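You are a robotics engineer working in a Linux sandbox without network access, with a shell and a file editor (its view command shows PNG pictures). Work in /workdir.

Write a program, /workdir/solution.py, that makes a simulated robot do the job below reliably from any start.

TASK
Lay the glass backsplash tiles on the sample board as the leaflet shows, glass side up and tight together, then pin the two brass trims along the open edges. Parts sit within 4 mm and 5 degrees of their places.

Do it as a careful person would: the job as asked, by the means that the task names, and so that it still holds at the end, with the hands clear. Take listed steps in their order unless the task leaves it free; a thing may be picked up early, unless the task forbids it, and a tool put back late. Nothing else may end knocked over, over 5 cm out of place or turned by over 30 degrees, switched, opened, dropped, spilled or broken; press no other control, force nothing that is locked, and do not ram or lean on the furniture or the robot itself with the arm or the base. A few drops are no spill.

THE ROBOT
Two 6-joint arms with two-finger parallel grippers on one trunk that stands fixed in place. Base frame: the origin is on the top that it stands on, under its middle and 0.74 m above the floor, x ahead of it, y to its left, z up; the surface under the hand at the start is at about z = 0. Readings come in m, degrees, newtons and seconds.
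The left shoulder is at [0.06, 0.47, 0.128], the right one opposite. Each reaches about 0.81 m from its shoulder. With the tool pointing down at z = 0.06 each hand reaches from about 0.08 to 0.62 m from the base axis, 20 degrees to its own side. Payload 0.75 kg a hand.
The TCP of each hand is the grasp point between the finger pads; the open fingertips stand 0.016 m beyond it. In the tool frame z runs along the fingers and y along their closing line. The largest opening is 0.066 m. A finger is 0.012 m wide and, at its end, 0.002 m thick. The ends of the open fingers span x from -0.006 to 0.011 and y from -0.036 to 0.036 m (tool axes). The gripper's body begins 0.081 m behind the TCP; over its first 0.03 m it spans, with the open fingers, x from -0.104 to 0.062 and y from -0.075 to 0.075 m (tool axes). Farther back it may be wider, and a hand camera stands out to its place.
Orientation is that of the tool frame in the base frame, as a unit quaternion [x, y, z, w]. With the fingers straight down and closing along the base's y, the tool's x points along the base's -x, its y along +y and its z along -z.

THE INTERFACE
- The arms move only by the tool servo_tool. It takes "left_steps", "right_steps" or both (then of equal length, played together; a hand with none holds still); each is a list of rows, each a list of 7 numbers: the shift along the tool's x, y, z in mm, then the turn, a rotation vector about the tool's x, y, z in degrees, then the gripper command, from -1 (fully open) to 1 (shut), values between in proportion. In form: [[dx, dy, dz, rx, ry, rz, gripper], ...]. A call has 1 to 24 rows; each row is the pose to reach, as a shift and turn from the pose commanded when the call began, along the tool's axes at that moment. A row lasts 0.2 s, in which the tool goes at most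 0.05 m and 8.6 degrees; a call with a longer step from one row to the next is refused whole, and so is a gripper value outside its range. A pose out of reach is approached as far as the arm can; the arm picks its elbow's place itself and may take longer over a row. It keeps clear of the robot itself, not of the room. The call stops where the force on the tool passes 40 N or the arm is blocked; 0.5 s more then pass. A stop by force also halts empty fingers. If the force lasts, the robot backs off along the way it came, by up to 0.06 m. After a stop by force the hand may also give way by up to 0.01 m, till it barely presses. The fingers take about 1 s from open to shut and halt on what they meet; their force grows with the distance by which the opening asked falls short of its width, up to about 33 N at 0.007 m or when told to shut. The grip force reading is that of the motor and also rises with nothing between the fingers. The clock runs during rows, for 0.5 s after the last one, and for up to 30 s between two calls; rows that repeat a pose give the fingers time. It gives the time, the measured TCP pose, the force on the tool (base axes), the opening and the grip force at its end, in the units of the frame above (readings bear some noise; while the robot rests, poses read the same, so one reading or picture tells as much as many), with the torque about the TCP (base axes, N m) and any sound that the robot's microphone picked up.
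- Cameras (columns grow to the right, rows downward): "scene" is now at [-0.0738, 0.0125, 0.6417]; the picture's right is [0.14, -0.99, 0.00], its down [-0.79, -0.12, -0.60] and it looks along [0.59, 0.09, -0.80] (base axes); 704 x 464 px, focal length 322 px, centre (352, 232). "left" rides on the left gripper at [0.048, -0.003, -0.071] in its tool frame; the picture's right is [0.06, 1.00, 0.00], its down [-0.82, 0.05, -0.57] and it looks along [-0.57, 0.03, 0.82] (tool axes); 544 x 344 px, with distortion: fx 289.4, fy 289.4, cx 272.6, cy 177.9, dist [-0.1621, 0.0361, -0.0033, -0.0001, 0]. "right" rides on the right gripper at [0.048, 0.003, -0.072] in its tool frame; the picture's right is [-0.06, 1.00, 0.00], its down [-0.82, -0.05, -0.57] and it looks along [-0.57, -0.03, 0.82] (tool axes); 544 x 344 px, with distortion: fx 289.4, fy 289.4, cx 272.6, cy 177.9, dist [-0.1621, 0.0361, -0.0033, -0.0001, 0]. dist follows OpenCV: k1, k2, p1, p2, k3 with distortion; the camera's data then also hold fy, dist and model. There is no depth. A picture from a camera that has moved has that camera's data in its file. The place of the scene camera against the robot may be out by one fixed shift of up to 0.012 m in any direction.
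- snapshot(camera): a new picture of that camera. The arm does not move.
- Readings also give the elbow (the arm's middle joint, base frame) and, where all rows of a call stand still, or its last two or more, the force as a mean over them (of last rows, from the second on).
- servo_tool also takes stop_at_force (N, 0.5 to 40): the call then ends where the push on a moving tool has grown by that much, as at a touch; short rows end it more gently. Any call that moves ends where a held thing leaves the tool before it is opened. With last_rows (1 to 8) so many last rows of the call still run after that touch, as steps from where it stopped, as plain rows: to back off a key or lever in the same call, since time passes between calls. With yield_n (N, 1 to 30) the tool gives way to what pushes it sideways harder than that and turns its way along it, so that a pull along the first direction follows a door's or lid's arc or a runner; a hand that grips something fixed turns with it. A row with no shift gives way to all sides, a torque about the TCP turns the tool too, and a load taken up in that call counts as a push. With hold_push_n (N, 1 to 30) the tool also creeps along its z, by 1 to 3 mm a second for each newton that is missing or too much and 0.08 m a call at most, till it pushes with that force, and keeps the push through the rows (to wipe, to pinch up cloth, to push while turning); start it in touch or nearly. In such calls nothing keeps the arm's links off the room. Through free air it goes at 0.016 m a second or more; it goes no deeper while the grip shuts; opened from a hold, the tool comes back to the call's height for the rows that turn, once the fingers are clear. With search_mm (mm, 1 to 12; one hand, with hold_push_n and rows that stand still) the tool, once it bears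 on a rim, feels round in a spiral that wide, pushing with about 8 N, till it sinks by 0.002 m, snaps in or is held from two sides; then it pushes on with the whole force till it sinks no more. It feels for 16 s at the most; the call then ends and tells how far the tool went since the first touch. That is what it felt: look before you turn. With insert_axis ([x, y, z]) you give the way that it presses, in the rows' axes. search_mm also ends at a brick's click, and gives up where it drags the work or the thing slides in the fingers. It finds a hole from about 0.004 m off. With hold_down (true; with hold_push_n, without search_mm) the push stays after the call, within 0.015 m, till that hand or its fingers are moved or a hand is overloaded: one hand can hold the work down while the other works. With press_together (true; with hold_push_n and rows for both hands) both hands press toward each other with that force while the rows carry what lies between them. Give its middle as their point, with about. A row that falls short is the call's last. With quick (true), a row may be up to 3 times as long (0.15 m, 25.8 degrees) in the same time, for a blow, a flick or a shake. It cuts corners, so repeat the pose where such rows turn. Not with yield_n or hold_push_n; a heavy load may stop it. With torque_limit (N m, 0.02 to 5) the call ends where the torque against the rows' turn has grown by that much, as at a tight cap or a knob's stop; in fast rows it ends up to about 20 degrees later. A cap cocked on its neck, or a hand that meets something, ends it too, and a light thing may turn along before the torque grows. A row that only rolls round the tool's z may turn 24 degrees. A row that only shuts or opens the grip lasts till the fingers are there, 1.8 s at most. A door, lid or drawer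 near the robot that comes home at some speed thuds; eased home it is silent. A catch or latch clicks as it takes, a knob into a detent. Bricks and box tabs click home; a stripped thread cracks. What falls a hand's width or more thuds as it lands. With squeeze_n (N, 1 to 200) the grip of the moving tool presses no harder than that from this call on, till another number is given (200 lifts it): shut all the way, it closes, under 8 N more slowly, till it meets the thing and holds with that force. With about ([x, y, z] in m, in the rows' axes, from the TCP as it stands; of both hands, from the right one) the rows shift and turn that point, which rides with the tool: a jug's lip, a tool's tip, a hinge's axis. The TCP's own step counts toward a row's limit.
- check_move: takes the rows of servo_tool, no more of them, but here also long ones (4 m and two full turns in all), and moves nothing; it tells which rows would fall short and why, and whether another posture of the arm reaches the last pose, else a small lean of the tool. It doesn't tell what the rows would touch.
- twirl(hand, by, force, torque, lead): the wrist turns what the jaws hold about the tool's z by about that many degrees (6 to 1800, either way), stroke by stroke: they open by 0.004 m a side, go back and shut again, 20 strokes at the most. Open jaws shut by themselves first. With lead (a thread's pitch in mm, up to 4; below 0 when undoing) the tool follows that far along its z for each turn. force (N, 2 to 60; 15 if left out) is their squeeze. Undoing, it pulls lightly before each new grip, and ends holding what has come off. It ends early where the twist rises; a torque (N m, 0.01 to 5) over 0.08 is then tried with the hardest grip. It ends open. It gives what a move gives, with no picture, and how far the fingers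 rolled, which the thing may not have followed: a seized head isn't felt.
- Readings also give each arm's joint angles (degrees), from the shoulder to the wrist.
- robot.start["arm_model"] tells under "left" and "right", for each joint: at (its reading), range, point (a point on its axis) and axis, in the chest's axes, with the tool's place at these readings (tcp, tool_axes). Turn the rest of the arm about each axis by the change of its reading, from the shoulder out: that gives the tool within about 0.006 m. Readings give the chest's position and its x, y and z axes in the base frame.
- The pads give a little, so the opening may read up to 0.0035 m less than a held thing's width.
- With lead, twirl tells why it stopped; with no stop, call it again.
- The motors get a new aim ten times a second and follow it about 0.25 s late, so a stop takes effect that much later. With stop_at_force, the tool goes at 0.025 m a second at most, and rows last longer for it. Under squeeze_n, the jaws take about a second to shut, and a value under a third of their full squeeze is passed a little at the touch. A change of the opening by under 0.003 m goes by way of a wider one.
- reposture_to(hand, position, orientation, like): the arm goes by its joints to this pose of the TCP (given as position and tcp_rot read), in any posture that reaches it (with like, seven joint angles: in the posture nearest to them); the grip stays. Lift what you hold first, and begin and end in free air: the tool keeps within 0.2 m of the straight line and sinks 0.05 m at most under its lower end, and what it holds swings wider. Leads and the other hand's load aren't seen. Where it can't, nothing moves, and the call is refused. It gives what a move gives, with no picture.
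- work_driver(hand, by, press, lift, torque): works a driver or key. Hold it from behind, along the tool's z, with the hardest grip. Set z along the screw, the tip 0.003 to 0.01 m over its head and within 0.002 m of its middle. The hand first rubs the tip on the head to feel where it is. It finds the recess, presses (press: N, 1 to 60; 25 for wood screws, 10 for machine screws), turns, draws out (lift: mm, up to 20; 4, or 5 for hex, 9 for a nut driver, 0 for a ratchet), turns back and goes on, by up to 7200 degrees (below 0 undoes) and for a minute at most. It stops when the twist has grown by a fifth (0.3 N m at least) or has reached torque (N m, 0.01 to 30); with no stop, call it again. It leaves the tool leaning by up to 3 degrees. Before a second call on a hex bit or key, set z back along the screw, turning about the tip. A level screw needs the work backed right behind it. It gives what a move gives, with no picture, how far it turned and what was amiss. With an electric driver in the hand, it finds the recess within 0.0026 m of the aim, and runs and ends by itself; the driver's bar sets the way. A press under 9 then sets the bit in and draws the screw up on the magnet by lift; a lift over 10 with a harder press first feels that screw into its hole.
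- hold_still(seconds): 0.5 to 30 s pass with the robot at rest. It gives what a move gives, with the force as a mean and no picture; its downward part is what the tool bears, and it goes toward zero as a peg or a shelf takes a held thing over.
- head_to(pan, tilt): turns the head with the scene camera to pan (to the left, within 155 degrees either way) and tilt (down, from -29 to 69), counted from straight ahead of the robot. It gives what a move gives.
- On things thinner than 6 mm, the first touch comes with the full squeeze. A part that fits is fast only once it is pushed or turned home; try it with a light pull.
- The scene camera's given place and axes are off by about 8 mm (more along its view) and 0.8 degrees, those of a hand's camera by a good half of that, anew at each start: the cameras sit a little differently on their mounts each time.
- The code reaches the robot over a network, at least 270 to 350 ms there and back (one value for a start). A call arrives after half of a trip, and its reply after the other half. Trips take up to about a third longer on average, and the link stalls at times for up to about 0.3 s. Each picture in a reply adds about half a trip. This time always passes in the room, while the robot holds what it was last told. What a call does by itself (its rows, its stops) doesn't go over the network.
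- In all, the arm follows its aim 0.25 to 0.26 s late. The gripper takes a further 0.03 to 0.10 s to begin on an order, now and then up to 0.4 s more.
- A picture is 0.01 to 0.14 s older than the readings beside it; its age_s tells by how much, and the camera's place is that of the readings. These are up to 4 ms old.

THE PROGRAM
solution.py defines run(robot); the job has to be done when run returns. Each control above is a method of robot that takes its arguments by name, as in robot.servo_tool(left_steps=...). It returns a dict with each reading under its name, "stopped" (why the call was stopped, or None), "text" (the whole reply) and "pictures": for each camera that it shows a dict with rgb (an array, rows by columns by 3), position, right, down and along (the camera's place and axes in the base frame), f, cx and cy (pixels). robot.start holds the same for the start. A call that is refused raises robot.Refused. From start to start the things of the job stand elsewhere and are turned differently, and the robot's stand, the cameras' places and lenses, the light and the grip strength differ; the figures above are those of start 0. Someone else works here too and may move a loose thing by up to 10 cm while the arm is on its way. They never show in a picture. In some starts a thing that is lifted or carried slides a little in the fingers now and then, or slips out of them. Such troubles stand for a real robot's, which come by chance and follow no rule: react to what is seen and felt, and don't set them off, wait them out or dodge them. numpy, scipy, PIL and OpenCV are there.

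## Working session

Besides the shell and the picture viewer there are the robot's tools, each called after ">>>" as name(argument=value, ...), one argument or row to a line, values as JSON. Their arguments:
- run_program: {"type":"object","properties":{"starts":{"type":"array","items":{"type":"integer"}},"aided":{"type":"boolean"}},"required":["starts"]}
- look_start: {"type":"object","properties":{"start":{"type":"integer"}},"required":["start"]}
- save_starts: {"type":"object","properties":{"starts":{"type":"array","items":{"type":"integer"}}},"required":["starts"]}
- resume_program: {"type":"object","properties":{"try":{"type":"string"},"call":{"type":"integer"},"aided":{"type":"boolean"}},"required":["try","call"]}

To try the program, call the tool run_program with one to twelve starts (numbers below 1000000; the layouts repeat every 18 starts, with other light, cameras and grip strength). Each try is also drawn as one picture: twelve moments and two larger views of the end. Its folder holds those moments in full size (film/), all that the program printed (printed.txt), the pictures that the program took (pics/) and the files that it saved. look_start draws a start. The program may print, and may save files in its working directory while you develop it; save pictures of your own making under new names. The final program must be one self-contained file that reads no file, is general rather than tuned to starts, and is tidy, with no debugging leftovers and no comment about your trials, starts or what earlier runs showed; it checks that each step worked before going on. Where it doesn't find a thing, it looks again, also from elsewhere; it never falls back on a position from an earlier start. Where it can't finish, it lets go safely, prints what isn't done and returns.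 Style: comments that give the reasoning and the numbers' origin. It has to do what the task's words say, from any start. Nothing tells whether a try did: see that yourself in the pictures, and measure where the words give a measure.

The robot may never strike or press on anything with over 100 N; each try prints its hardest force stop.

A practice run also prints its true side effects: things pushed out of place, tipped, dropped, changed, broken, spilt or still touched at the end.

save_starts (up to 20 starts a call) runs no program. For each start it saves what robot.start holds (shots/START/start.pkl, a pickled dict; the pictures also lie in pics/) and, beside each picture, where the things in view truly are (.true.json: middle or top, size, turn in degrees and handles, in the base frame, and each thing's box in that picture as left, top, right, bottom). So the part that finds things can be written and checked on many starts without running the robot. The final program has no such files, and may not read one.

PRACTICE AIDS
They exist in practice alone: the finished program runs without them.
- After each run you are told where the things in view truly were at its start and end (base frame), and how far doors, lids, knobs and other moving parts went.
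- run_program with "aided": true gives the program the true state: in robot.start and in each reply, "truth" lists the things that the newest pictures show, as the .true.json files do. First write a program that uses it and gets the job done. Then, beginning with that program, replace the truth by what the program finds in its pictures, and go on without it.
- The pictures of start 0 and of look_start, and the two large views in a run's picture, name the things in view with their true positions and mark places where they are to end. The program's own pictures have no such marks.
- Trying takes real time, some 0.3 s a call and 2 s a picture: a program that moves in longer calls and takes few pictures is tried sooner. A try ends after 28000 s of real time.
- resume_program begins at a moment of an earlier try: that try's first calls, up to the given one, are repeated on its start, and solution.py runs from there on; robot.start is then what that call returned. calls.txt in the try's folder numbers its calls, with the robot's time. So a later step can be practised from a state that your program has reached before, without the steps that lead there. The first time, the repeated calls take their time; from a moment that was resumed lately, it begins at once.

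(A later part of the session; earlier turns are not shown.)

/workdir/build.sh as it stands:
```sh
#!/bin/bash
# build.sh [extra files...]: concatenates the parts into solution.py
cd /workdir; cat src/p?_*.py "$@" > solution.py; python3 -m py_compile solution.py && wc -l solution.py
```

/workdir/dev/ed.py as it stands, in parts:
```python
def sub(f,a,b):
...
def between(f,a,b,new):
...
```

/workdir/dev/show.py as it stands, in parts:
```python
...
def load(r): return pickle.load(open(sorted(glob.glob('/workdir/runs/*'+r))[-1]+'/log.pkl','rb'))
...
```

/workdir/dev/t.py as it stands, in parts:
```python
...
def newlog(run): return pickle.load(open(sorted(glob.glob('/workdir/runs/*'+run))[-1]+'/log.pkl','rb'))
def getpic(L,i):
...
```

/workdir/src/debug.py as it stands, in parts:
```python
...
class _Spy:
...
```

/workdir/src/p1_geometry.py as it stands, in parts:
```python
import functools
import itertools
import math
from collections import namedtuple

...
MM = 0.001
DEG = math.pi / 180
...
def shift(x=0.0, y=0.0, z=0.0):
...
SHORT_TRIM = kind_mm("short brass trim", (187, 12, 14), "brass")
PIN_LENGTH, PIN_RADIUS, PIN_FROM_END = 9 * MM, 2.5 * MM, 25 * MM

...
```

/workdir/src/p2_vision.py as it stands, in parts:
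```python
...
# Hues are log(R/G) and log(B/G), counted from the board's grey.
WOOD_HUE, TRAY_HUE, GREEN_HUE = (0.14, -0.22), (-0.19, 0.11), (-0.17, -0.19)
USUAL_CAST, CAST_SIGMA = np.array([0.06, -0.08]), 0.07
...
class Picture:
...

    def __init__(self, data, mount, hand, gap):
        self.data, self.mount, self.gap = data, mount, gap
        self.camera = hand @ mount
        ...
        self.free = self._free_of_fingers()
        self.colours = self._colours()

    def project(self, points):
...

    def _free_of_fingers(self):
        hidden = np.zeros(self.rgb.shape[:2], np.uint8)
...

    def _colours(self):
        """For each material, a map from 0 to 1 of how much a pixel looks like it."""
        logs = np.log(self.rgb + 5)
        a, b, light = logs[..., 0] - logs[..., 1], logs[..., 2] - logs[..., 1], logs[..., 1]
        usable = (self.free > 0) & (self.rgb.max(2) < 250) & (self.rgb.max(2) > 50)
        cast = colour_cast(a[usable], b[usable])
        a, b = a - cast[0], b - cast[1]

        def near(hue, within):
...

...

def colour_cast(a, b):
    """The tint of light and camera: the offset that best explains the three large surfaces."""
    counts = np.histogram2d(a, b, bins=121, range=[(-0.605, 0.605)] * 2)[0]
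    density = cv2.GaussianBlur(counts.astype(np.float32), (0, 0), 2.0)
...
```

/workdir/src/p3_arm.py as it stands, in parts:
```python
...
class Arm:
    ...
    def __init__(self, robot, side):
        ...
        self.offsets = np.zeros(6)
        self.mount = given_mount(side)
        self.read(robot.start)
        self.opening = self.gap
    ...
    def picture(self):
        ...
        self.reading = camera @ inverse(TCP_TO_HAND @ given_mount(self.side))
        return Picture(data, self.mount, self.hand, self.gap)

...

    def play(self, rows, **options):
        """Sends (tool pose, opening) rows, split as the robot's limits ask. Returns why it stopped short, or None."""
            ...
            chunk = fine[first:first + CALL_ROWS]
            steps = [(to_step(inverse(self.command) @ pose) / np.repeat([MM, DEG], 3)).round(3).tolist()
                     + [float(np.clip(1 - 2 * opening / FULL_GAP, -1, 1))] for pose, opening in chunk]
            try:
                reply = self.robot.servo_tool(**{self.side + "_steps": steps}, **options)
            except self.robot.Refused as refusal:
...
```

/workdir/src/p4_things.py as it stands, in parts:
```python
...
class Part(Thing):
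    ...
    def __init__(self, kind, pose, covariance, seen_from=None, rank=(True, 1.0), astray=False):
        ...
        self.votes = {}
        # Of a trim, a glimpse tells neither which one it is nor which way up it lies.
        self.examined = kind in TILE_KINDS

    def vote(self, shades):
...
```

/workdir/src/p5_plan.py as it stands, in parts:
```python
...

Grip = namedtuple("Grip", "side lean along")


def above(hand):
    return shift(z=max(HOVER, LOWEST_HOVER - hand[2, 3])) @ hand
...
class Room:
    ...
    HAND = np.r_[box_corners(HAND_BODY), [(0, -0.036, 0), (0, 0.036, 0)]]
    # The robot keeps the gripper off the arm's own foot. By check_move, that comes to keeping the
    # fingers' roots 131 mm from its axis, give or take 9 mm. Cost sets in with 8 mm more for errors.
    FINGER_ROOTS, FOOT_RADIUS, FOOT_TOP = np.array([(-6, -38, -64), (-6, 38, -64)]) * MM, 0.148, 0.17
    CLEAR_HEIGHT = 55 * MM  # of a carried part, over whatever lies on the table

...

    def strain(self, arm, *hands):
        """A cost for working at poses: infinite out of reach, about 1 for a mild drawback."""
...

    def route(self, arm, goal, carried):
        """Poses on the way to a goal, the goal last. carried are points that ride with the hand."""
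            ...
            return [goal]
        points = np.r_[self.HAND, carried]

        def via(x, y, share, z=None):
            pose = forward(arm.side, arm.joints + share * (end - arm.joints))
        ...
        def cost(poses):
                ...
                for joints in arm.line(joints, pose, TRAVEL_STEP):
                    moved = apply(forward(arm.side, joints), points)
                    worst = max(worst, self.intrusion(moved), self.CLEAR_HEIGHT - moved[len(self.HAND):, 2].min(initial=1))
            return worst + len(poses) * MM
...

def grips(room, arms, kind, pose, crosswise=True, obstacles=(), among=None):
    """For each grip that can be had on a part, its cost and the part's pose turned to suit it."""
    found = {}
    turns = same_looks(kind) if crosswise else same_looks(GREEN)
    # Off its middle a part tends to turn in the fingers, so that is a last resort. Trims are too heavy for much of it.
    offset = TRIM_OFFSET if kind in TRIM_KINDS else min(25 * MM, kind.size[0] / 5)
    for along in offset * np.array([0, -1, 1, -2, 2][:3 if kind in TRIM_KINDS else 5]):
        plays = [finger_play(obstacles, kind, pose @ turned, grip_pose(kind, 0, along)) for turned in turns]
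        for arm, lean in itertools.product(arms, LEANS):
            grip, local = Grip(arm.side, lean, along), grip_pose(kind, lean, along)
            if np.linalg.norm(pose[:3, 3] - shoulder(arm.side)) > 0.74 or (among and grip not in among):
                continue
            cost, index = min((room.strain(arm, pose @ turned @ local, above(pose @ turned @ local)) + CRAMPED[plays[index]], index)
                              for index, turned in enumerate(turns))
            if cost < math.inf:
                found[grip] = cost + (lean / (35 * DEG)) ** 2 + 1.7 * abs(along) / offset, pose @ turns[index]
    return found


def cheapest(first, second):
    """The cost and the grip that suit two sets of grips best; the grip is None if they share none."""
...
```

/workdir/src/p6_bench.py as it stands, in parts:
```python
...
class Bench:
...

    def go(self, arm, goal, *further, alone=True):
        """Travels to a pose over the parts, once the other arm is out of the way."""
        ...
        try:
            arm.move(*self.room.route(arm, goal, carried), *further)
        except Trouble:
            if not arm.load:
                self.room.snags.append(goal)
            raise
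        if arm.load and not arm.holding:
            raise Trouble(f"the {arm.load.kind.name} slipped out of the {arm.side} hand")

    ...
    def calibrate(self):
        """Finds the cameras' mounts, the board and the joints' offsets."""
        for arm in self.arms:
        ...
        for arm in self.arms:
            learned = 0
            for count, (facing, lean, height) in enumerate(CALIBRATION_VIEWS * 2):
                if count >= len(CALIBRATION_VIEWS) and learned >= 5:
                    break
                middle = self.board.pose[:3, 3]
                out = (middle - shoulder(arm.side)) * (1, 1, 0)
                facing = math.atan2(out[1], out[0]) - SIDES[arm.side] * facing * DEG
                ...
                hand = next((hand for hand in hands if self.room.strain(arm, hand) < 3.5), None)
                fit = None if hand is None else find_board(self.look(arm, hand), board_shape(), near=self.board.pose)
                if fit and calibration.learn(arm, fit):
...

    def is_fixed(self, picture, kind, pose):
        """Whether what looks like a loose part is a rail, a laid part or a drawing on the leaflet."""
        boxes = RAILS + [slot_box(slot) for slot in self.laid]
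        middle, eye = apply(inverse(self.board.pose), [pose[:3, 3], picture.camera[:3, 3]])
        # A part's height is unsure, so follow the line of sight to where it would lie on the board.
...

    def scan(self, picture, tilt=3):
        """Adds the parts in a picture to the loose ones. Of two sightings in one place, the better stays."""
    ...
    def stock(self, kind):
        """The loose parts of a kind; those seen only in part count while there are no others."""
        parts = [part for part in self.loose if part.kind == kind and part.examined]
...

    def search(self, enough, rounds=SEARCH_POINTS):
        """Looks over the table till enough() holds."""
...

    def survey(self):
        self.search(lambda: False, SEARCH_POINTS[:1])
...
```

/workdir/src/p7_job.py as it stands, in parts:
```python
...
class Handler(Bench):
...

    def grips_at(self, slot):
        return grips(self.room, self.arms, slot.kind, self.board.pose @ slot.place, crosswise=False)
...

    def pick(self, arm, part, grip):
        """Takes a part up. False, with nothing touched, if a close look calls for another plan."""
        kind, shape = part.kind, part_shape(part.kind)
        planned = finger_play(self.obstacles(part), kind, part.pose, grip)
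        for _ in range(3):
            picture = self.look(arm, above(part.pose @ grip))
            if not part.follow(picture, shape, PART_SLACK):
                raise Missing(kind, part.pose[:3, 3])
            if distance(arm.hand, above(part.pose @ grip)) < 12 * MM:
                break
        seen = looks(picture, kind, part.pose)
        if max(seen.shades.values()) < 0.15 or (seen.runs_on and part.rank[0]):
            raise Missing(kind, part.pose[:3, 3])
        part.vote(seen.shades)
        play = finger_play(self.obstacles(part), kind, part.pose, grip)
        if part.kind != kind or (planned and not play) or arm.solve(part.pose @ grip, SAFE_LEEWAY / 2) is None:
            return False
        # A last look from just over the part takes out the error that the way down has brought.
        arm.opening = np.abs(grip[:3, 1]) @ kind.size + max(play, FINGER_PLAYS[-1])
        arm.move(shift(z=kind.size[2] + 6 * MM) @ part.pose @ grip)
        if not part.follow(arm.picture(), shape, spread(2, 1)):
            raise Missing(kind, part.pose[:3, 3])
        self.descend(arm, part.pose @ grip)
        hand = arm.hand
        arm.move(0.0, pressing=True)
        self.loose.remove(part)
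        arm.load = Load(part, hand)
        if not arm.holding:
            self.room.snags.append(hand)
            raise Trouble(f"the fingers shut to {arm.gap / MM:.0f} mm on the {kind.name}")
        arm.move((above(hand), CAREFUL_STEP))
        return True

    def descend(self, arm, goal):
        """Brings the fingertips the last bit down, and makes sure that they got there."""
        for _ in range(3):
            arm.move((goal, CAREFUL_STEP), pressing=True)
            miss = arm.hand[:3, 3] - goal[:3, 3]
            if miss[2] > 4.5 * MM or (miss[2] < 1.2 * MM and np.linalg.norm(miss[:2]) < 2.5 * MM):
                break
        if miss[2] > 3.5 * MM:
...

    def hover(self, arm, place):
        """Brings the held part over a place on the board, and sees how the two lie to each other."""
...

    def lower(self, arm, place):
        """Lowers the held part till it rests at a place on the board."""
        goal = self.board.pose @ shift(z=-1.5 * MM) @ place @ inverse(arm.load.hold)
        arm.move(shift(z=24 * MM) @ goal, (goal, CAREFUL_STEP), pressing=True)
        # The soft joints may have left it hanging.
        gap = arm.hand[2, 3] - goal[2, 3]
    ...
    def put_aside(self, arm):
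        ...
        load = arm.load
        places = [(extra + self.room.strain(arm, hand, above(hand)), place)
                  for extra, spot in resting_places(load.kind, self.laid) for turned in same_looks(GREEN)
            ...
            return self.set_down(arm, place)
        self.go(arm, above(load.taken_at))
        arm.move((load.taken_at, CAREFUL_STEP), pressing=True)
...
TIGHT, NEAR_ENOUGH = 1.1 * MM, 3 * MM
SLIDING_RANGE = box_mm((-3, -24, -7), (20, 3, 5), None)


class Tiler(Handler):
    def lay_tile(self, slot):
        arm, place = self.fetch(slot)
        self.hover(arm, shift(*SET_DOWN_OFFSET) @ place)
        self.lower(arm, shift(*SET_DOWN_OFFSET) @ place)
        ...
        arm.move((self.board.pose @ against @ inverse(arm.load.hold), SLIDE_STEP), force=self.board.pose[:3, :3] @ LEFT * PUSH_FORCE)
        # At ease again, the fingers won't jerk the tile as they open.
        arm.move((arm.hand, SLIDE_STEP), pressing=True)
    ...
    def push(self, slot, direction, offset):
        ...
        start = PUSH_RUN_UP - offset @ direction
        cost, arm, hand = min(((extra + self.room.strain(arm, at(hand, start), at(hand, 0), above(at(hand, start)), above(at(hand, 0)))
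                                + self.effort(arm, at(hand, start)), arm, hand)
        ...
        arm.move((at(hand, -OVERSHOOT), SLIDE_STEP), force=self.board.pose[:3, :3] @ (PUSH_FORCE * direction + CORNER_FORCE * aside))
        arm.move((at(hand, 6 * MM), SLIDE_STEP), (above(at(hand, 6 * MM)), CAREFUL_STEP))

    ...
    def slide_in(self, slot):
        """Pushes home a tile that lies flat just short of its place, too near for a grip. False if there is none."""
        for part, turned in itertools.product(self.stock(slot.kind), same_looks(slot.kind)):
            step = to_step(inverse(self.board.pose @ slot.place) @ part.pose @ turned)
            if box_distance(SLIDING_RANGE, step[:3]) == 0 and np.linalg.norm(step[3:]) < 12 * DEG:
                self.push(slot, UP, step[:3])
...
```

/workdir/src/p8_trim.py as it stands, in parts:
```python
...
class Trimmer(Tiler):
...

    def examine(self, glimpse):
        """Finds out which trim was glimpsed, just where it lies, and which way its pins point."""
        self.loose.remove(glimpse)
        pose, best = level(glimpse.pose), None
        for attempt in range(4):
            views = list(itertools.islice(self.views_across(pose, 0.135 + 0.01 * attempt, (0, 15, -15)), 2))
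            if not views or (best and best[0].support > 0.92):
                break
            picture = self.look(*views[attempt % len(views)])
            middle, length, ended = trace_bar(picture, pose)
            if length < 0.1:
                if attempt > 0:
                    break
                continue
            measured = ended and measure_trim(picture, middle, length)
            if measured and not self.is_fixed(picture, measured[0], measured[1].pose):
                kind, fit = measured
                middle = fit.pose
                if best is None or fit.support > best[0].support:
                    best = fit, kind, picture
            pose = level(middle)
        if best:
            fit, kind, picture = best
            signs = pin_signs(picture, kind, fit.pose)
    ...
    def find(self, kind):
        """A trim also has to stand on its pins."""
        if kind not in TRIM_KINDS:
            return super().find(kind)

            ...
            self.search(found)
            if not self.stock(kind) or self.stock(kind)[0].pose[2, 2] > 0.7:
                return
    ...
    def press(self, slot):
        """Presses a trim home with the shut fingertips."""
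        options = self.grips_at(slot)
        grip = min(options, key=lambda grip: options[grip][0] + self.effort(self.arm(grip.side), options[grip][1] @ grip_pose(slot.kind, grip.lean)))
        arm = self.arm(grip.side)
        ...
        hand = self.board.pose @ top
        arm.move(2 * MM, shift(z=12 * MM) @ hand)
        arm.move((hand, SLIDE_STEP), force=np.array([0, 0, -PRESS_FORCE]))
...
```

```bash
cd /workdir; export OMP_NUM_THREADS=1; python3 dev/stops.py 022_start8 022_start14 022_start1 022_start12 | cut -c1-330; cat > /tmp/c2.py <<'E'
exec(open('/workdir/dev/t.py').read())
slots=sum(ROWS,[])
for run,idx in (('022_start16',range(89,94)),('022_start14',[99,106])):
    L=newlog(run)
    for i in idx:
        pic=getpic(L,i);B=L['pics'][i]['board']
        for fit,seen in sighted_parts(pic,GREEN,8,3 if '16' in run else 9):
            r=inverse(B)@fit.pose;middle,eye=apply(inverse(B),[fit.pose[:3,3],pic.camera[:3,3]]);m=middle+(eye-middle)*(0.004-middle[2])/(eye[2]-middle[2])
            print(run,i,to_step(r)*U,'head',heading(r)/DEG,m*1e3,fit.support,fit.seen,seen.whole,np.sqrt(np.diag(fit.covariance))*U)
print([s.place[:2,3]*1e3 for s in slots])
import pickle
N=pickle.load(open('/workdir/runs/023_start1/near.pkl','rb'))
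for n in N[:6]: print(n['text'][:420]);print()
E
timeout 200 python3 /tmp/c2.py
```

```text
022_start8 341 tile>lay_tile>hover>look>go>move>play 24 | stopped in row 3 (left hand): the arm was blocked (upper arm on something outside); the commanded pose is now the measured one
   from [-59. -20. 144.  19.  70.  36.] to [ -66.   31.   76.  -11.   49. -153.] [266. -79.  72.] at [-58. -24. 140.  18.  77.  34.] [199. 371.  96.]
022_start8 342 empty_hands>put_aside>set_down>hover>look>go>move>play 24 | stopped in row 4 (left hand): the arm was blocked (upper arm on something outside); the commanded pose is now the measured one
   from [-58. -24. 140.  18.  77.  34.] to [ -69.   33.   73.  -10.   50. -156.] [250. -96.  72.] at [-58. -24. 135.  17.  84.  31.] [199. 371. 120.]
022_start14 366 tile>push>move>play 4 | left hand out of reach, approached as far as the arm can: row 1 (row 1: the arm would meet the robot's body; short by 0.019 m and 1.0 degrees)
   from [-85.  22.  88.   8.  72.  78.] to [-85.  24.  91.   8.  67.  78.] [128.  31.  36.] at [-85.  23.  89.   8.  70.  78.] [129.  30.  56.]
022_start1 403 tile>lay_tile>fetch>pick>move>play 5 | left hand out of reach, approached as far as the arm can: row 2 (row 2: the arm would meet the robot's body; short by 0.012 m and 1.0 degrees)
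   from [ 44. -22. 146. -24.  71. -49.] to [ 44. -18. 149. -24.  64. -46.] [224. 514.  42.] at [ 44. -20. 148. -24.  67. -47.] [223. 509.  55.]
022_start1 409 tile>lay_tile>fetch>pick>descend>move>play 5 | left hand out of reach, approached as far as the arm can: row 1 (row 1: the arm would meet the robot's body; short by 0.007 m and 1.0 degrees)
   from [ 44. -18. 148. -24.  64. -47.] to [ 44. -15. 150. -25.  60. -45.] [224. 514.  29.] at [ 44. -18. 148. -24.  63. -46.] [226. 516.  42.]
022_start12 362 tile>lay_tile>fetch>pick>descend>move>play 5 | left hand out of reach, approached as far as the arm can: row 1 (row 1: the arm would meet the robot's body; short by 0.009 m and 1.0 degrees)
   from [-37. -15. 146.  20.  65.  38.] to [-38. -12. 148.  21.  62.  36.] [221. 434.  25.] at [-37. -16. 146.  20.  65.  38.] [223. 433.  40.]
022_start12 368 tile>lay_tile>fetch>pick>descend>move>play 5 | left hand out of reach, approached as far as the arm can: row 1 (row 1: the arm would meet the robot's body; short by 0.006 m and 0.0 degrees)
   from [-38. -14. 146.  21.  65.  37.] to [-38. -12. 148.  21.  62.  36.] [221. 434.  25.] at [-38. -14. 146.  20.  64.  37.] [223. 433.  37.]
022_start16 89 [-83.42  75.8    6.36  -3.72  10.28 178.5 ] head 178.97801551629848 [-82.74  77.07   4.  ] 1.0 288.7165661358701 False [0.19 0.44 0.64 0.7  0.85 0.56]
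022_start16 89 [-82.69  79.57  -0.75  -0.8    5.77 179.9 ] head -179.99168782955442 [-84.03  77.02   4.  ] 1.0 281.51903337818254 False [0.18 0.44 0.71 0.74 0.81 0.48]
022_start16 89 [ 65.28  78.91   0.8   -6.16   5.39 177.74] head 178.04913781402522 [62.48 77.19  4.  ] 0.8158716237404481 233.87922534210247 False [1.48 1.13 1.9  0.95 1.02 0.69]
022_start16 89 [ 66.38  80.03  -1.33  -8.67   5.31 176.36] head 176.80659419357923 [61.73 77.16  4.  ] 0.8170993722984575 234.3250535695421 False [2.55 1.5  2.45 1.11 1.38 0.9 ]
022_start16 89 [ 17.54  78.52   1.46  -8.4    6.65 176.6 ] head 177.1252275761831 [15.8  77.15  4.  ] 0.9589337204349949 252.87083889105037 False [0.95 1.17 1.86 0.94 0.84 0.54]
022_start16 90 [ -86.77   75.99    3.37    6.22   -2.59 -179.62] head -179.69307839897115 [-86.91  76.     4.  ] 0.985031215064121 298.8590920032738 False [0.14 0.15 0.89 2.61 1.45 0.25]
022_start16 90 [-87.26  77.5   14.38  -0.11  -0.54 180.  ] head 179.9979035525816 [-84.92  77.35   4.  ] 0.9972598179256036 302.0630872994548 False [0.12 0.15 0.94 2.75 1.24 0.23]
022_start16 90 [ -86.79   76.05    3.38    6.34   -2.24 -179.54] head -179.60978400773706 [-86.93  76.06   4.  ] 0.9850302827476909 298.9078144175647 False [0.14 0.15 0.9  2.63 1.43 0.24]
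022_start16 90 [-87.14  74.93  14.15   0.27   0.46 179.89] head 179.8872757966595 [-84.86  74.67   4.  ] 0.8760178420133226 307.4303482772139 False [0.11 0.16 1.27 2.6  1.69 0.28]
022_start16 91 [-87.47  77.34  14.33   1.15   0.08 179.97] head 179.97416921638367 [-78.5   76.56   4.  ] 0.9553172131479519 226.98961396407552 False [0.74 0.16 1.13 1.12 1.64 0.22]
022_start16 91 [-87.68  77.31  14.     2.33   0.32 179.9 ] head 179.9091880681815 [-79.02  76.56   4.  ] 0.9570342959287028 232.9839267050386 False [0.75 0.15 1.08 1.1  1.58 0.21]
022_start16 91 [-87.51  77.32  14.23   1.44   0.18 179.91] head 179.913774862677 [-78.63  76.55   4.  ] 0.9559974844644817 230.0628668769917 False [0.74 0.15 1.1  1.11 1.62 0.21]
022_start16 93 [-65.96  93.53 -13.48  -2.43   2.16 178.58] head 178.62806551439954 [-80.92  77.62   4.  ] 1.0 139.82797317670338 False [4.06 6.86 7.13 1.9  1.29 1.3 ]
022_start16 93 [ -60.16  105.61  -26.53   -5.42    3.04 -176.27] head -176.31701447510605 [-85.7  77.8   4. ] 0.960026195167121 141.3667980738624 False [4.02 4.57 5.34 1.62 1.63 1.47]
022_start16 93 [-77.13  76.83   4.65  -5.76   8.66 175.35] head 175.83682059065387 [-76.56  77.42   4.  ] 1.0 141.34883877649173 False [3.95 8.58 7.68 1.98 1.12 1.27]
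022_start16 93 [ -74.09   84.74   -5.61   -5.77    1.75 -175.56] head -175.61456422755393 [-82.26  76.05   4.  ] 0.8363889825249978 143.8319388420131 False [4.34 4.84 5.45 1.78 1.84 1.81]
[array([-85.25,  77.75]), array([14.25, 77.75]), array([88.75, 77.75]), array([-72.75,  40.75]), array([51.75, 40.75]), array([-110.25,    3.75]), array([-35.75,   3.75]), array([63.75,  3.75]), array([-85.25, -45.75]), array([ 14.25, -45.75]), array([ 88.75, -45.75])]
left hand would fall short: row 19, 20, 21, 22 (row 19: the arm would meet the robot's body; short by 0.003 m and 0.0 degrees; no clear posture reaches the last pose from here)

left hand would fall short: row 21, 22 (row 21: the arm would meet the robot's body; short by 0.005 m and 0.0 degrees; no clear posture reaches the last pose from here; it does with the tool turned by [-4.0, 14.0, 3.0] degrees about the base axes)

every row is in reach

every row is in reach

left hand would fall short: row 17, 18, 19, 20, 21, 22 (row 17: the arm would meet the robot's body; short by 0.004 m and 0.0 degrees; no clear posture reaches the last pose from here)

left hand would fall short: row 13, 14, 15, 16, 17, 18, 19, 20, 21, 22 (row 13: the arm would meet the robot's body; short by 0.005 m and 0.0 degrees; no clear posture reaches the last pose from here)
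```

```bash
cd /workdir; export OMP_NUM_THREADS=1; cat dev/nearfit.py | head -30; time timeout 250 python3 dev/nearfit3.py
```

```text
exec(open('/workdir/dev/t.py').read())
import re,collections
from scipy.optimize import least_squares
D=pickle.load(open('/workdir/runs/023_start1/near.pkl','rb'))
why=collections.Counter();S={True:[],False:[]}
for d in D:
    m=re.search(r'row ([\d, ]+) \(row (\d+): ([^;]*);',d['text'])
    why[d['foot'],m and m.group(3)]+=1
    c=np.r_[shoulder(d['side'])[:2],0] if d['foot'] else np.zeros(3);P=[shift(*-c)@p for p in d['poses']]
    if not m: S[d['foot']].append((P[-1],0,d));continue
    rows=[int(x) for x in m.group(1).split(',')]
    if 'body' not in m.group(3) or rows[-1]!=22 or len(rows)!=23-rows[0]: continue
    k=rows[0]
    if k>3: S[d['foot']].append(((P[k-1]+P[k-2])/2,1,d))
    elif k==3: S[d['foot']].append((P[2],-1,d))
print(why)
def fit(foot,model,p0,show=True):
    P=np.array([s[0] for s in S[foot]]);T=np.array([s[1] for s in S[foot]])
    def res(p):
        c=model(P,p)
        return np.r_[np.where(T==1,c,np.where(T==0,np.minimum(c,0),np.maximum(c,0))),(p-p0)*.01]
    r=least_squares(res,p0,loss='soft_l1',f_scale=2);e=r.fun[:len(T)]
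    if show: print(foot,len(T),(T==1).sum(),'rms %.1f'%np.sqrt(np.mean(e[T==1]**2)),'pct',np.percentile(e[T==1],[1,5,50,95,99]),'others',e[T!=1].min(),e[T!=1].max(),'\n ',np.round(r.x))
    return r.x,e,T,r.cost
def model(P,p):
    # spheres (x,y,z,r) mirrored in y; body: upright cylinder of radius p[0], top p[1], centre p[2],0
    sp=p[3:].reshape(-1,4);pts=np.r_[sp[:,:3],sp[:,:3]*(1,-1,1)];rad=np.r_[sp[:,3],sp[:,3]]
    w=np.einsum('nij,kj->nki',P[:,:3,:3],pts)+P[:,None,:3,3]*1e3
    d=np.hypot(w[...,0]-p[2],w[...,1])-p[0];h=w[...,2]-p[1]
    return (np.hypot(np.maximum(d,0),np.maximum(h,0))+np.minimum(np.maximum(d,h),0)-rad).min(1)
Counter({(True, "the arm would meet the robot's body"): 214, (False, None): 90, (False, "the arm would meet the robot's body"): 81, (True, None): 80, (False, 'joint 6 at its end (1 is at the shoulder)'): 37, (True, 'joint 6 at its end (1 is at the shoulder)'): 18})
1108 [119.  26. 147. 104.  85.  93.  42.   8.] [[-2.0, 24.0, -21.0, -14.0], [-6.0, 36.0, -78.0, -3.0], [-2.0, 41.0, -98.0, -1.0], [-81.0, -4.0, -93.0, -12.0], [26.0, 2.0, -74.0, -16.0], [8.0, -11.0, -104.0, 3.0]]
   [-8.49 -6.01  0.65  5.72  8.46] -7.602731809416227 1.0046455434132042
   [-12.01  -6.78   0.84   9.11  14.64] -11.934877082535571 0.0
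1141 [152.  87. 141. 132.  81.  86.  39.  28.] [[-3.0, 37.0, -55.0, -9.0], [-43.0, 58.0, -75.0, -37.0], [-3.0, 45.0, -119.0, -6.0], [-107.0, -32.0, -154.0, -20.0], [63.0, 14.0, -127.0, -25.0], [31.0, 24.0, -120.0, -32.0]]
   [-9.51 -6.2   0.15  6.26  8.23] -6.367223898746772 2.1276034220479687
   [-10.76  -7.7   -0.08   9.85  12.  ] -2.463234410476673 0.0
1143 [101.  22. 144. 101.  70.  99.  13.   9.] [[-1.0, 40.0, -12.0, -19.0], [-6.0, 38.0, -77.0, -1.0], [1.0, 29.0, -132.0, 30.0], [-109.0, 25.0, -153.0, 7.0], [22.0, -0.0, -84.0, -5.0], [-91.0, -220.0, 36.0, -111.0]]
   [-9.13 -7.02 -0.05  5.25  7.95] -6.041625674257219 0.0
   [-11.68  -7.39   0.32   5.5   10.84] -19.111629974758582 0.0
real	0m52.237s
user	0m50.501s
sys	0m0.151s
```

```bash
cd /workdir; cat dev/ed.py; cat > /tmp/e1.py <<'E'
import sys; sys.path.insert(0,'/workdir/dev')
from ed import *
# --- colour cast measured on the board
f='p2_vision'
sub(f,'''    def __init__(self, data, mount, hand, gap):
        self.data, self.mount, self.gap = data, mount, gap''','''    def __init__(self, data, mount, hand, gap, cast=None):
        self.data, self.mount, self.gap = data, mount, gap''')
sub(f,'''        self.colours = self._colours()
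''','''        logs = np.log(self.rgb + 5)
        self.hues, self.light = logs[..., [0, 2]] - logs[..., [1]], logs[..., 1]
        self.usable = (self.free > 0) & (self.rgb.max(2) < 250) & (self.rgb.max(2) > 50)
        self.colours = self._colours(guess_cast(self.hues[self.usable]) if cast is None else cast)
''')
sub(f,'''    def _free_of_fingers(self):''','''    def hues_at(self, points):
        """The hues at those of some points that show and are well exposed."""
        pixels = self.pixels(points)
        return sample(self.hues, pixels)[sample(self.usable.astype(np.float32), pixels) > 0.99]

    def _free_of_fingers(self):''')
sub(f,'''    def _colours(self):''','''    def _colours(self, cast):''')
sub(f,'''        logs = np.log(self.rgb + 5)
        a, b, light = logs[..., 0] - logs[..., 1], logs[..., 2] - logs[..., 1], logs[..., 1]
        usable = (self.free > 0) & (self.rgb.max(2) < 250) & (self.rgb.max(2) > 50)
        cast = colour_cast(a[usable], b[usable])
        a, b = a - cast[0], b - cast[1]
''','''        (a, b), light, usable = np.moveaxis(self.hues - cast, 2, 0), self.light, self.usable
''')
sub(f,'''def colour_cast(a, b):
    """The tint of light and camera: the offset that best explains the three large surfaces."""
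    counts = np.histogram2d(a, b,''','''def guess_cast(hues):
    """The tint of light and camera, till it is measured: the offset that best explains the three large surfaces."""
    counts = np.histogram2d(*hues.T,''')
sub(f,"WOOD_HUE, TRAY_HUE, GREEN_HUE = (0.14, -0.22), (-0.19, 0.11), (-0.17, -0.19)","WOOD_HUE, TRAY_HUE = (0.14, -0.22), (-0.19, 0.11)")
sub('p1_geometry',"PIN_LENGTH, PIN_RADIUS, PIN_FROM_END = 9 * MM, 2.5 * MM, 25 * MM","PIN_LENGTH, PIN_FROM_END = 9 * MM, 25 * MM")
sub('p1_geometry',"import functools\nimport itertools\nimport math\nfrom collections import namedtuple","import contextlib\nimport functools\nimport itertools\nimport math\nimport re\nfrom collections import Counter, namedtuple")
f='p3_arm'
sub(f,"        self.mount = given_mount(side)\n","        self.mount, self.cast = given_mount(side), None\n")
sub(f,"self.hand, self.gap)","self.hand, self.gap, self.cast)")
sub(f,'''    def play(self, rows, **options):''','''    def _steps(self, rows):
        """(tool pose, opening) rows as the robot takes them."""
        return {self.side + "_steps": [(to_step(inverse(self.command) @ pose) / np.repeat([MM, DEG], 3)).round(3).tolist()
                                       + [float(np.clip(1 - 2 * opening / FULL_GAP, -1, 1))] for pose, opening in rows]}

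    def allowed(self, hands):
        """Asks the robot how many of some poses it would let the open hand pass through, counted from the first."""
        path = [self.solve(hand, SAFE_LEEWAY) for hand in hands]
        path = list(itertools.takewhile(lambda joints: joints is not None, path))
        # A first row half way there keeps each turn under half a circle.
        rows = [(self._tool(joints), FULL_GAP) for joints in [(self.joints + path[0]) / 2] + path]
        short = re.search(r"fall short: row ([\\d, ]+)", self.robot.check_move(**self._steps(rows))["text"])
        numbers = [int(number) for number in re.findall(r"\\d+", short[1])] if short else []
        return min([number - 2 for number in numbers if number > 1] + [len(path)])

    def play(self, rows, **options):''')
sub(f,'''            steps = [(to_step(inverse(self.command) @ pose) / np.repeat([MM, DEG], 3)).round(3).tolist()
                     + [float(np.clip(1 - 2 * opening / FULL_GAP, -1, 1))] for pose, opening in chunk]
''','')
sub(f,'''**{self.side + "_steps": steps}, **options)''','''**self._steps(chunk), **options)''')

f='p5_plan'
between(f,"    # The robot keeps the gripper off the arm's own foot.","    CLEAR_HEIGHT",'''    # The robot won't bring a low hand too near the mast or its own foot. By check_move, the
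    # limit lies up to 0.19 and 0.23 m from their axes, depending on how the hand is turned.
    MAST_REACH, FOOT_REACH = 0.205, 0.25
    # Room to spare toward them, for the hand's error, and what it costs to have none or only the first few.
    MARGINS, CROWDED = np.array([0, 5, 10, 16]) * MM, [math.inf, 9, 4, 1.2, 0]
''')
between(f,"    def strain(self, arm, *hands):","    def route(",'''    def bulk(self, side, joints):
        """The outermost points of the hand, and of the elbow, which swings out to the wall as the hand comes near."""
        elbow = apply(turn(2, joints[0]) @ turn(1, joints[1]), (0, 0, 0.3)) + shoulder(side) + (0, 0.045, 0)
        return np.r_[apply(forward(side, joints), self.HAND), [elbow]]

    @contextlib.contextmanager
    def wary(self, hand):
        """If what is done at a pose goes wrong, it likely would again: later plans shun that pose."""
        try:
            yield
        except Trouble:
            self.snags.append(hand)
            raise

    def strain(self, arm, *hands):
        """A cost for working at poses: infinite out of reach, about 1 for a mild drawback."""
        joints = [arm.solve(hand) for hand in hands]
        if any(angles is None for angles in joints):
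            return math.inf
        # A straight elbow makes the hand unsteady, a twisted wrist means long turns.
        stretch = ramp(min(angles[2] for angles in joints), 70 * DEG, 32 * DEG)
        # The fingers at a snag again count once, with the same lean twice.
        snags = sum(math.exp(-(distance(hands[0], snag) / (12 * MM)) ** 2) * (1 + (hands[0][:3, 2] @ snag[:3, 2] > 0.98))
                    for snag in self.snags if abs(hands[0][:3, 1] @ snag[:3, 1]) > 0.9)
        return (3 * stretch ** 2 + 0.4 * (joints[0][5] / math.pi) ** 2 + 3 * snags
                + self.intrusion(np.concatenate([self.bulk(arm.side, angles) for angles in joints])) / (8 * MM))

    def ranked(self, options, wanted):
        """Sorts ways to work low over the table by their full cost, and drops the impossible ones.

        Near its own body the robot is asked about each, till an arm has as many good ways as wanted.
        """
        options = [way._replace(cost=way.cost + self.strain(way.arm, *way.hands, *map(above, way.hands))) for way in options]
        kept, good = [], Counter()
        for way in sorted((way for way in options if way.cost < math.inf), key=lambda way: way.cost):
            inside, axis, hand = max(((reach - math.dist(axis, hand[:2, 3]), axis, hand) for hand in way.hands for axis, reach
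                                      in (((0, 0), self.MAST_REACH), (shoulder(way.arm.side)[:2], self.FOOT_REACH))), key=lambda each: each[0])
            if inside < 0:
                kept.append(way)
            elif good[way.arm] < wanted:
                inward = (axis - hand[:2, 3]) / math.dist(axis, hand[:2, 3])
                # Friction makes the command lie about 3 mm lower than the hand.
                count = way.arm.allowed([above(hand)] + [shift(*margin * inward, -3 * MM) @ hand for margin in self.MARGINS])
                good[way.arm] += count > len(self.MARGINS)
                if count > 1:
                    kept.append(way._replace(cost=way.cost + self.CROWDED[count - 1]))
        return sorted(kept, key=lambda way: way.cost)

''')
sub(f,'''        points = np.r_[self.HAND, carried]

''','''
''')
sub(f,'''                    moved = apply(forward(arm.side, joints), points)
                    worst = max(worst, self.intrusion(moved), self.CLEAR_HEIGHT - moved[len(self.HAND):, 2].min(initial=1))''',
'''                    load = apply(forward(arm.side, joints), carried)
                    worst = max(worst, self.intrusion(np.r_[self.bulk(arm.side, joints), load]), self.CLEAR_HEIGHT - load[:, 2].min(initial=1))''')
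sub(f,'''Grip = namedtuple("Grip", "side lean along")
''','''Grip = namedtuple("Grip", "side lean along")
# A way to do something: what it costs, the arm, its poses there, and whatever else the planner needs.
Way = namedtuple("Way", "cost arm hands detail")
''')
between(f,"def grips(room,","def cheapest(",'''def grips(room, arms, kind, pose, crosswise=True, obstacles=(), among=None):
    """For each grip that can be had on a part, its cost and the part's pose turned to suit it.

    Given grips to choose among, it is a quick check that keeps well away from the robot's body.
    """
    options = []
    arms = [arm for arm in arms if np.linalg.norm(pose[:3, 3] - shoulder(arm.side)) < 0.74]
    # Off its middle a part tends to turn in the fingers, so that is a last resort. Trims are too heavy for much of it.
    offset = TRIM_OFFSET if kind in TRIM_KINDS else min(25 * MM, kind.size[0] / 5)
    for steps, turned in itertools.product([0, -1, 1, -2, 2][:3 if kind in TRIM_KINDS else 5], same_looks(kind if crosswise else GREEN)):
        cramped = CRAMPED[finger_play(obstacles, kind, pose @ turned, grip_pose(kind, 0, steps * offset))] if obstacles else 0
        for arm, lean in itertools.product(arms, LEANS):
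            grip = Grip(arm.side, lean, steps * offset)
            if among is None or grip in among:
                options.append(Way(cramped + (lean / (35 * DEG)) ** 2 + 1.7 * abs(steps), arm,
                                   [pose @ turned @ grip_pose(kind, lean, grip.along)], (grip, pose @ turned)))
    return {way.detail[0]: (way.cost, way.detail[1]) for way in reversed(room.ranked(options, 0 if among else 4))}


''')

f='p4_things'
sub(f,'''        # Of a trim, a glimpse tells neither which one it is nor which way up it lies.
        self.examined = kind in TILE_KINDS
''','''        # A glimpse tells neither where a part ends, nor which way up a trim lies.
        self.examined = kind in TILE_KINDS and rank[0]
''')

f='p6_bench'
sub(f,'''        try:
            arm.move(*self.room.route(arm, goal, carried), *further)
        except Trouble:
            if not arm.load:
                self.room.snags.append(goal)
            raise
''','''        # With a load, a trouble is most likely a slip, which says nothing against the goal.
        with contextlib.nullcontext() if arm.load else self.room.wary(goal):
            arm.move(*self.room.route(arm, goal, carried))
''')
sub(f,"def go(self, arm, goal, *further, alone=True):","def go(self, arm, goal, alone=True):")
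between(f,"            learned = 0\n","                middle = self.board.pose[:3, 3]\n",'''            greys = []
            for count, (facing, lean, height) in enumerate(CALIBRATION_VIEWS * 2):
                if count >= len(CALIBRATION_VIEWS) and len(greys) >= 5:
                    break
''')
between(f,"                fit = None if hand is None","    def is_fixed",'''                if hand is None:
                    continue
                picture = self.look(arm, hand)
                fit = find_board(picture, board_shape(), near=self.board.pose)
                if fit and calibration.learn(arm, fit):
                    greys.append(picture.hues_at(apply(fit.pose, outline_points(0.24, 0.17))))
                    self.board = Thing(calibration.board(), LEFT_OVER)
                    for each, offsets in zip(self.arms, calibration.state[:12].reshape(2, 6)):
                        each.offsets = offsets.copy()
            if len(greys) < 3:
                raise Trouble(f"the {arm.side} hand saw too little of the board to work by")
            arm.cast = np.median(np.concatenate(greys), 0)

''')
sub(f,'''"""Finds the cameras' mounts, the board and the joints' offsets."""''','''"""Finds the cameras' mounts, the board, the joints' offsets, and the board's grey as each camera sees it."""''')
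between(f,"        middle, eye = apply(inverse(self.board.pose), [pose","    def scan(",'''        eye = apply(inverse(self.board.pose), picture.camera[:3, 3])
        ends = apply(inverse(self.board.pose) @ pose, [(sign * kind.size[0] / 2, 0, kind.size[2] / 2) for sign in (-1, 1)])
        # A part's height and tilt are unsure, so follow the lines of sight to where it would lie on the board.
        ends += (eye - ends) * (kind.size[2] - ends[:, 2:]) / (eye[2] - ends[:, 2:])
        x, y, _ = ends[1] - ends[0]
        square = kind in TRIM_KINDS or abs(math.sin(2 * math.atan2(y, x))) < 0.18
        margin = 8 * MM if kind in TRIM_KINDS else 2 * MM
        return (square and any(box.colour == kind.colour and box_distance(box, ends.mean(0)) < margin for box in boxes)
                or self.room.intrusion(pose[None, :3, 3]) > 0.03)

''')
between(f,'''        """The loose parts of a kind; those seen only in part''',"    def search(",'''        return [part for part in self.loose if part.kind == kind and part.examined]

''')
sub(f,'''    def survey(self):''','''    def examine(self, glimpse):
        """Looks at a tile that was seen only in part. If no view shows its ends, it may adjoin its like."""
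        self.loose.remove(glimpse)
        for arm, hand in itertools.islice(self.views(glimpse.pose[:3, 3], 0.16, leans=(-15, 0, 15)), 3):
            self.scan(self.look(arm, hand), tilt=9 if glimpse.astray else 3)
            found = [part for part in self.loose if part.overlaps(glimpse) and part.kind in TILE_KINDS]
            if any(part.examined for part in found):
                break
        for part in found:
            part.examined, part.astray = True, glimpse.astray

    def find(self, kind):
        """Searches till a part of a kind is in stock, if there is one."""
        def found():
            for _ in range(3):
                glimpses = [part for part in self.loose if not part.examined and part.kind.colour == kind.colour]
                if glimpses and not self.stock(kind):
                    self.examine(max(glimpses, key=lambda part: (part.astray, part.kind == kind, part.rank)))
            return self.stock(kind)

        self.search(found)

    def survey(self):''')
sub(f,"        self.loose.remove(glimpse)\n        for arm, hand in itertools.islice(self.views(glimpse","        self.loose.remove(glimpse)\n        found = []\n        for arm, hand in itertools.islice(self.views(glimpse")

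f='p7_job'
between(f,"    def grips_at(self, slot):","    def pick(",'''    def grips_at(self, kind, place):
        return grips(self.room, self.arms, kind, self.board.pose @ place, crosswise=False)

    def relay(self, kind, first, last):
        """The best place to set a part down for another grip: cost, first grip and pose on the board."""
        best = math.inf, None, None
        among = [grip for each in (first, last) for grip in sorted(each, key=lambda grip: each[grip][0])[:8]]
        for extra, place in resting_places(kind, self.laid):
            middle = grips(self.room, self.arms, kind, self.board.pose @ place, among=among)
            cost, grip = cheapest(first, middle)
            cost += RELAY_COST + extra + cheapest(middle, last)[0]
            if cost < best[0]:
                best = cost, grip, inverse(self.board.pose) @ middle[grip][1]
        return best

    def fetch(self, kind, place):
        """Gets a part in hand for a place on the board. Returns the arm and that place, turned to suit the grip."""
        for _ in range(6):
            self.find(kind)
            # A part that has gone astray may lie on others or in the way, so it goes first.
            parts = [part for part in self.stock(kind) if part.astray] or self.stock(kind)
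            if not parts:
                raise Trouble(f"no {kind.name} was found")
            choices = [(part, grips(self.room, self.arms, kind, part.pose, obstacles=self.obstacles(part))) for part in parts]
            last = self.grips_at(kind, place)
            plans = [(*cheapest(first, last), None, part, first) for part, first in choices]
            if min(plan[0] for plan in plans) > RELAY_COST + 2:
                plans += [(*self.relay(kind, first, last), part, first) for part, first in choices if first]
            cost, grip, resting, part, first = min(plans, key=lambda plan: plan[0])
            if cost == math.inf:
                self.loose.remove(part)
                raise Trouble(f"no hand can bring the {kind.name} to its place")
            arm, part.pose = self.arm(grip.side), first[grip][1]
            if self.pick(arm, part, grip_pose(kind, grip.lean, grip.along)):
                if resting is None:
                    return arm, inverse(self.board.pose) @ last[grip][1]
                self.set_down(arm, resting)
        raise Trouble(f"the {kind.name} didn't get into the right hand")

''')
between(f,"    def pick(","    def hover(",'''    def pick(self, arm, part, grip):
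        """Takes a part up. False, with nothing touched, if a close look calls for another plan."""
        with self.room.wary(part.pose @ grip):
            play = self.size_up(arm, part, grip)
            if play is None:
                return False
            # A last look from just over the part takes out the error that the way down has brought.
            arm.opening = np.abs(grip[:3, 1]) @ part.kind.size + play
            arm.move(shift(z=14 * MM) @ part.pose @ grip)
            if not part.follow(arm.picture(), part_shape(part.kind), spread(2, 1)):
                raise Missing(part.kind, part.pose[:3, 3])
            self.descend(arm, part.pose @ grip)
            hand = arm.hand
            arm.move(0.0, pressing=True)
            self.loose.remove(part)
            arm.load = Load(part, hand)
            if not arm.holding:
                raise Trouble(f"the fingers shut to {arm.gap / MM:.0f} mm on the {part.kind.name}")
        arm.move((above(hand), CAREFUL_STEP))
        return True

    def size_up(self, arm, part, grip):
        """Looks at a part from over its grip. Returns the play for the fingers, or None if the grip won't do."""
        kind, planned = part.kind, finger_play(self.obstacles(part), part.kind, part.pose, grip)
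        for _ in range(3):
            picture = self.look(arm, above(part.pose @ grip))
            if not part.follow(picture, part_shape(kind), PART_SLACK):
                raise Missing(kind, part.pose[:3, 3])
            if distance(arm.hand, above(part.pose @ grip)) < 12 * MM:
                break
        seen, play = looks(picture, kind, part.pose), finger_play(self.obstacles(part), kind, part.pose, grip)
        laid = not play and self.is_fixed(picture, kind, part.pose)
        if laid or max(seen.shades.values()) < 0.15 or (seen.runs_on and part.rank[0]):
            raise Missing(kind, part.pose[:3, 3])
        part.vote(seen.shades)
        if part.kind != kind or (planned and not play) or arm.solve(part.pose @ grip, SAFE_LEEWAY / 2) is None:
            return None
        return max(play, FINGER_PLAYS[-1])

    def descend(self, arm, goal):
        """Brings the fingertips the last bit down, and makes sure that they got there."""
        for _ in range(3):
            arm.move((goal, CAREFUL_STEP), pressing=True)
            miss = arm.hand[:3, 3] - goal[:3, 3]
            if miss[2] > 4.5 * MM or (miss[2] < 1.2 * MM and np.linalg.norm(miss[:2]) < 2.5 * MM):
                break
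        if miss[2] > 3.5 * MM:
            raise Trouble(f"the {arm.side} fingers came down on something")

''')
sub(f,'''        arm.move(shift(z=24 * MM) @ goal, (goal, CAREFUL_STEP), pressing=True)
''','''        with self.room.wary(goal):
            arm.move(shift(z=24 * MM) @ goal, (goal, CAREFUL_STEP), pressing=True)
''')
between(f,"        places = [(extra + self.room.strain","        self.go(arm, above(load.taken_at))",'''        ways = self.room.ranked([Way(extra, arm, [self.board.pose @ spot @ turned @ inverse(load.hold)], spot @ turned)
                                 for extra, spot in resting_places(load.kind, self.laid) for turned in same_looks(GREEN)], 0)
        # A trim that is held by its back or side can only go back to where it lay.
        if ways and load.hold[2, 2] < -0.7:
            return self.set_down(arm, ways[0].detail)
''')
between(f,"        arm, place = self.fetch(slot)\n","        # At ease again",'''        arm, place = self.fetch(slot.kind, shift(*SET_DOWN_OFFSET) @ slot.place)
        self.hover(arm, place)
        self.lower(arm, place)
        against = self.board.pose @ shift(-SET_DOWN_OFFSET[0] - OVERSHOOT, 0, -0.5 * MM) @ place @ inverse(arm.load.hold)
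        with self.room.wary(against):
            arm.move((against, SLIDE_STEP), force=self.board.pose[:3, :3] @ LEFT * PUSH_FORCE)
''')
between(f,"        cost, arm, hand = min(((extra + self.room.strain(arm, at(hand","        arm.move((at(hand, 6 * MM), SLIDE_STEP)",'''        ways = self.room.ranked([Way(extra + self.effort(arm, at(hand, start)), arm, [at(hand, start), at(hand, 0)], hand)
                                 for arm in self.arms for extra, hand in pushing_poses(direction)], 1)
        if not ways:
            raise Trouble(f"no hand reaches behind the {slot.kind.name}")
        _, arm, _, hand = ways[0]
        self.approach(arm, lambda: at(hand, start))
        # The fingers widen upward, so they stay 14 mm inside the tile's corners and thus off the rails.
        arm.opening = np.clip(np.abs(aside) @ slot.kind.size - 28 * MM, 7 * MM, 50 * MM)
        with self.room.wary(at(hand, start)):
            arm.move(shift(z=15 * MM) @ at(hand, start))
            self.descend(arm, at(hand, start))
            arm.move((at(hand, -OVERSHOOT), SLIDE_STEP), force=self.board.pose[:3, :3] @ (PUSH_FORCE * direction + CORNER_FORCE * aside))
''')
sub(f,"self.approach(arm, lambda: at(hand, start))","self.approach(arm, shift(*(edge - start * direction)) @ hand)")
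sub(f,'''    def lower(self, arm, place):''','''    def approach(self, arm, hand):
        """Brings the empty hand over a pose on the board, and sees how the board lies from there."""
        if not self.follow_board(arm, self.look(arm, above(self.board.pose @ hand))):
            self.locate_board()
            self.go(arm, above(self.board.pose @ hand))

    def lower(self, arm, place):''')
sub(f,"SLIDING_RANGE = box_mm((-3, -24, -7), (20, 3, 5), None)\n","# From this far off, a tile is pushed to its place: it would be too near the row above for a grip.\nSLIDING_RANGE = box_mm((-3, -24, -7), (200, 3, 5), None)\n")
sub(f,'''        """Pushes home a tile that lies flat just short of its place, too near for a grip. False if there is none."""''','''        """Pushes home a tile that lies flat in line with its place. False if there is none."""''')
sub(f,"if box_distance(SLIDING_RANGE, step[:3]) == 0 and np.linalg.norm(step[3:]) < 12 * DEG:","guided = slot.place[0, 3] + step[0] < HOLES[2, 0] - 8 * MM  # the row above ends there\n            if guided and box_distance(SLIDING_RANGE, step[:3]) == 0 and np.linalg.norm(step[3:]) < 12 * DEG:")

f='p8_trim'
sub(f,'''pins point."""
        self.loose.remove(glimpse)''','''pins point."""
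        if glimpse.kind not in TRIM_KINDS:
            return super().examine(glimpse)
        self.loose.remove(glimpse)''')
between(f,"        if kind not in TRIM_KINDS:\n            return super().find(kind)","            if not self.stock(kind) or",'''        for _ in range(3):
            super().find(kind)
''')
sub(f,"arm, place = self.fetch(slot)","arm, place = self.fetch(slot.kind, slot.place)")
between(f,"        options = self.grips_at(slot)\n","        arm.move(2 * MM, shift(z=12",'''        tops = [slot.place @ turned @ shift(z=TRIM_GRIP) @ grip_pose(slot.kind, lean) for turned in same_looks(slot.kind) for lean in LEANS]
        ways = self.room.ranked([Way(3 * top[2, 0] ** 2 + self.effort(arm, self.board.pose @ top), arm, [self.board.pose @ top], top)
                                 for arm in self.arms for top in tops], 1)
        if not ways:
            raise Trouble(f"no hand reaches the {slot.kind.name}")
        _, arm, _, top = ways[0]
        self.approach(arm, top)
        hand = self.board.pose @ top
''')
E
python3 /tmp/e1.py && ./build.sh src/debug.py && python3 dev/lint.py
```

```text
def sub(f,a,b):
    s=open('/workdir/src/'+f).read()
    assert s.count(a)==1,(f,s.count(a),a[:70])
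    open('/workdir/src/'+f,'w').write(s.replace(a,b))
def between(f,a,b,new):
    "replaces from the start of a up to (not including) b; b=None: to the end"
    s=open('/workdir/src/'+f).read()
    assert s.count(a)==1,(f,s.count(a),a[:70])
    i=s.index(a);j=len(s) if b is None else s.index(b,i+1)
    open('/workdir/src/'+f,'w').write(s[:i]+new+s[j:])Traceback (most recent call last):
  File "/tmp/e1.py", line 5, in <module>
    sub(f,'''    def __init__(self, data, mount, hand, gap):
    ~~~^^^^^^^^^^^^^^^^^^^^^^^^^^^^^^^^^^^^^^^^^^^^^^^^^^^^^
            self.data, self.mount, self.gap = data, mount, gap''','''    def __init__(self, data, mount, hand, gap, cast=None):
            ^^^^^^^^^^^^^^^^^^^^^^^^^^^^^^^^^^^^^^^^^^^^^^^^^^^^^^^^^^^^^^^^^^^^^^^^^^^^^^^^^^^^^^^^^^^^^^^^^^^^^^^^^^^^^^^^^^^
            self.data, self.mount, self.gap = data, mount, gap''')
            ^^^^^^^^^^^^^^^^^^^^^^^^^^^^^^^^^^^^^^^^^^^^^^^^^^^^^^
  File "/workdir/dev/ed.py", line 2, in sub
    s=open('/workdir/src/'+f).read()
      ~~~~^^^^^^^^^^^^^^^^^^^
FileNotFoundError: [Errno 2] No such file or directory: '/workdir/src/p2_vision'
```

```bash
cd /workdir; sed -i "s#'/workdir/src/'+f#'/workdir/src/'+f.removesuffix('.py')+'.py'#g" dev/ed.py; python3 /tmp/e1.py && ./build.sh src/debug.py && python3 dev/lint.py
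```

```text
2346 solution.py
unused __getattr__
```

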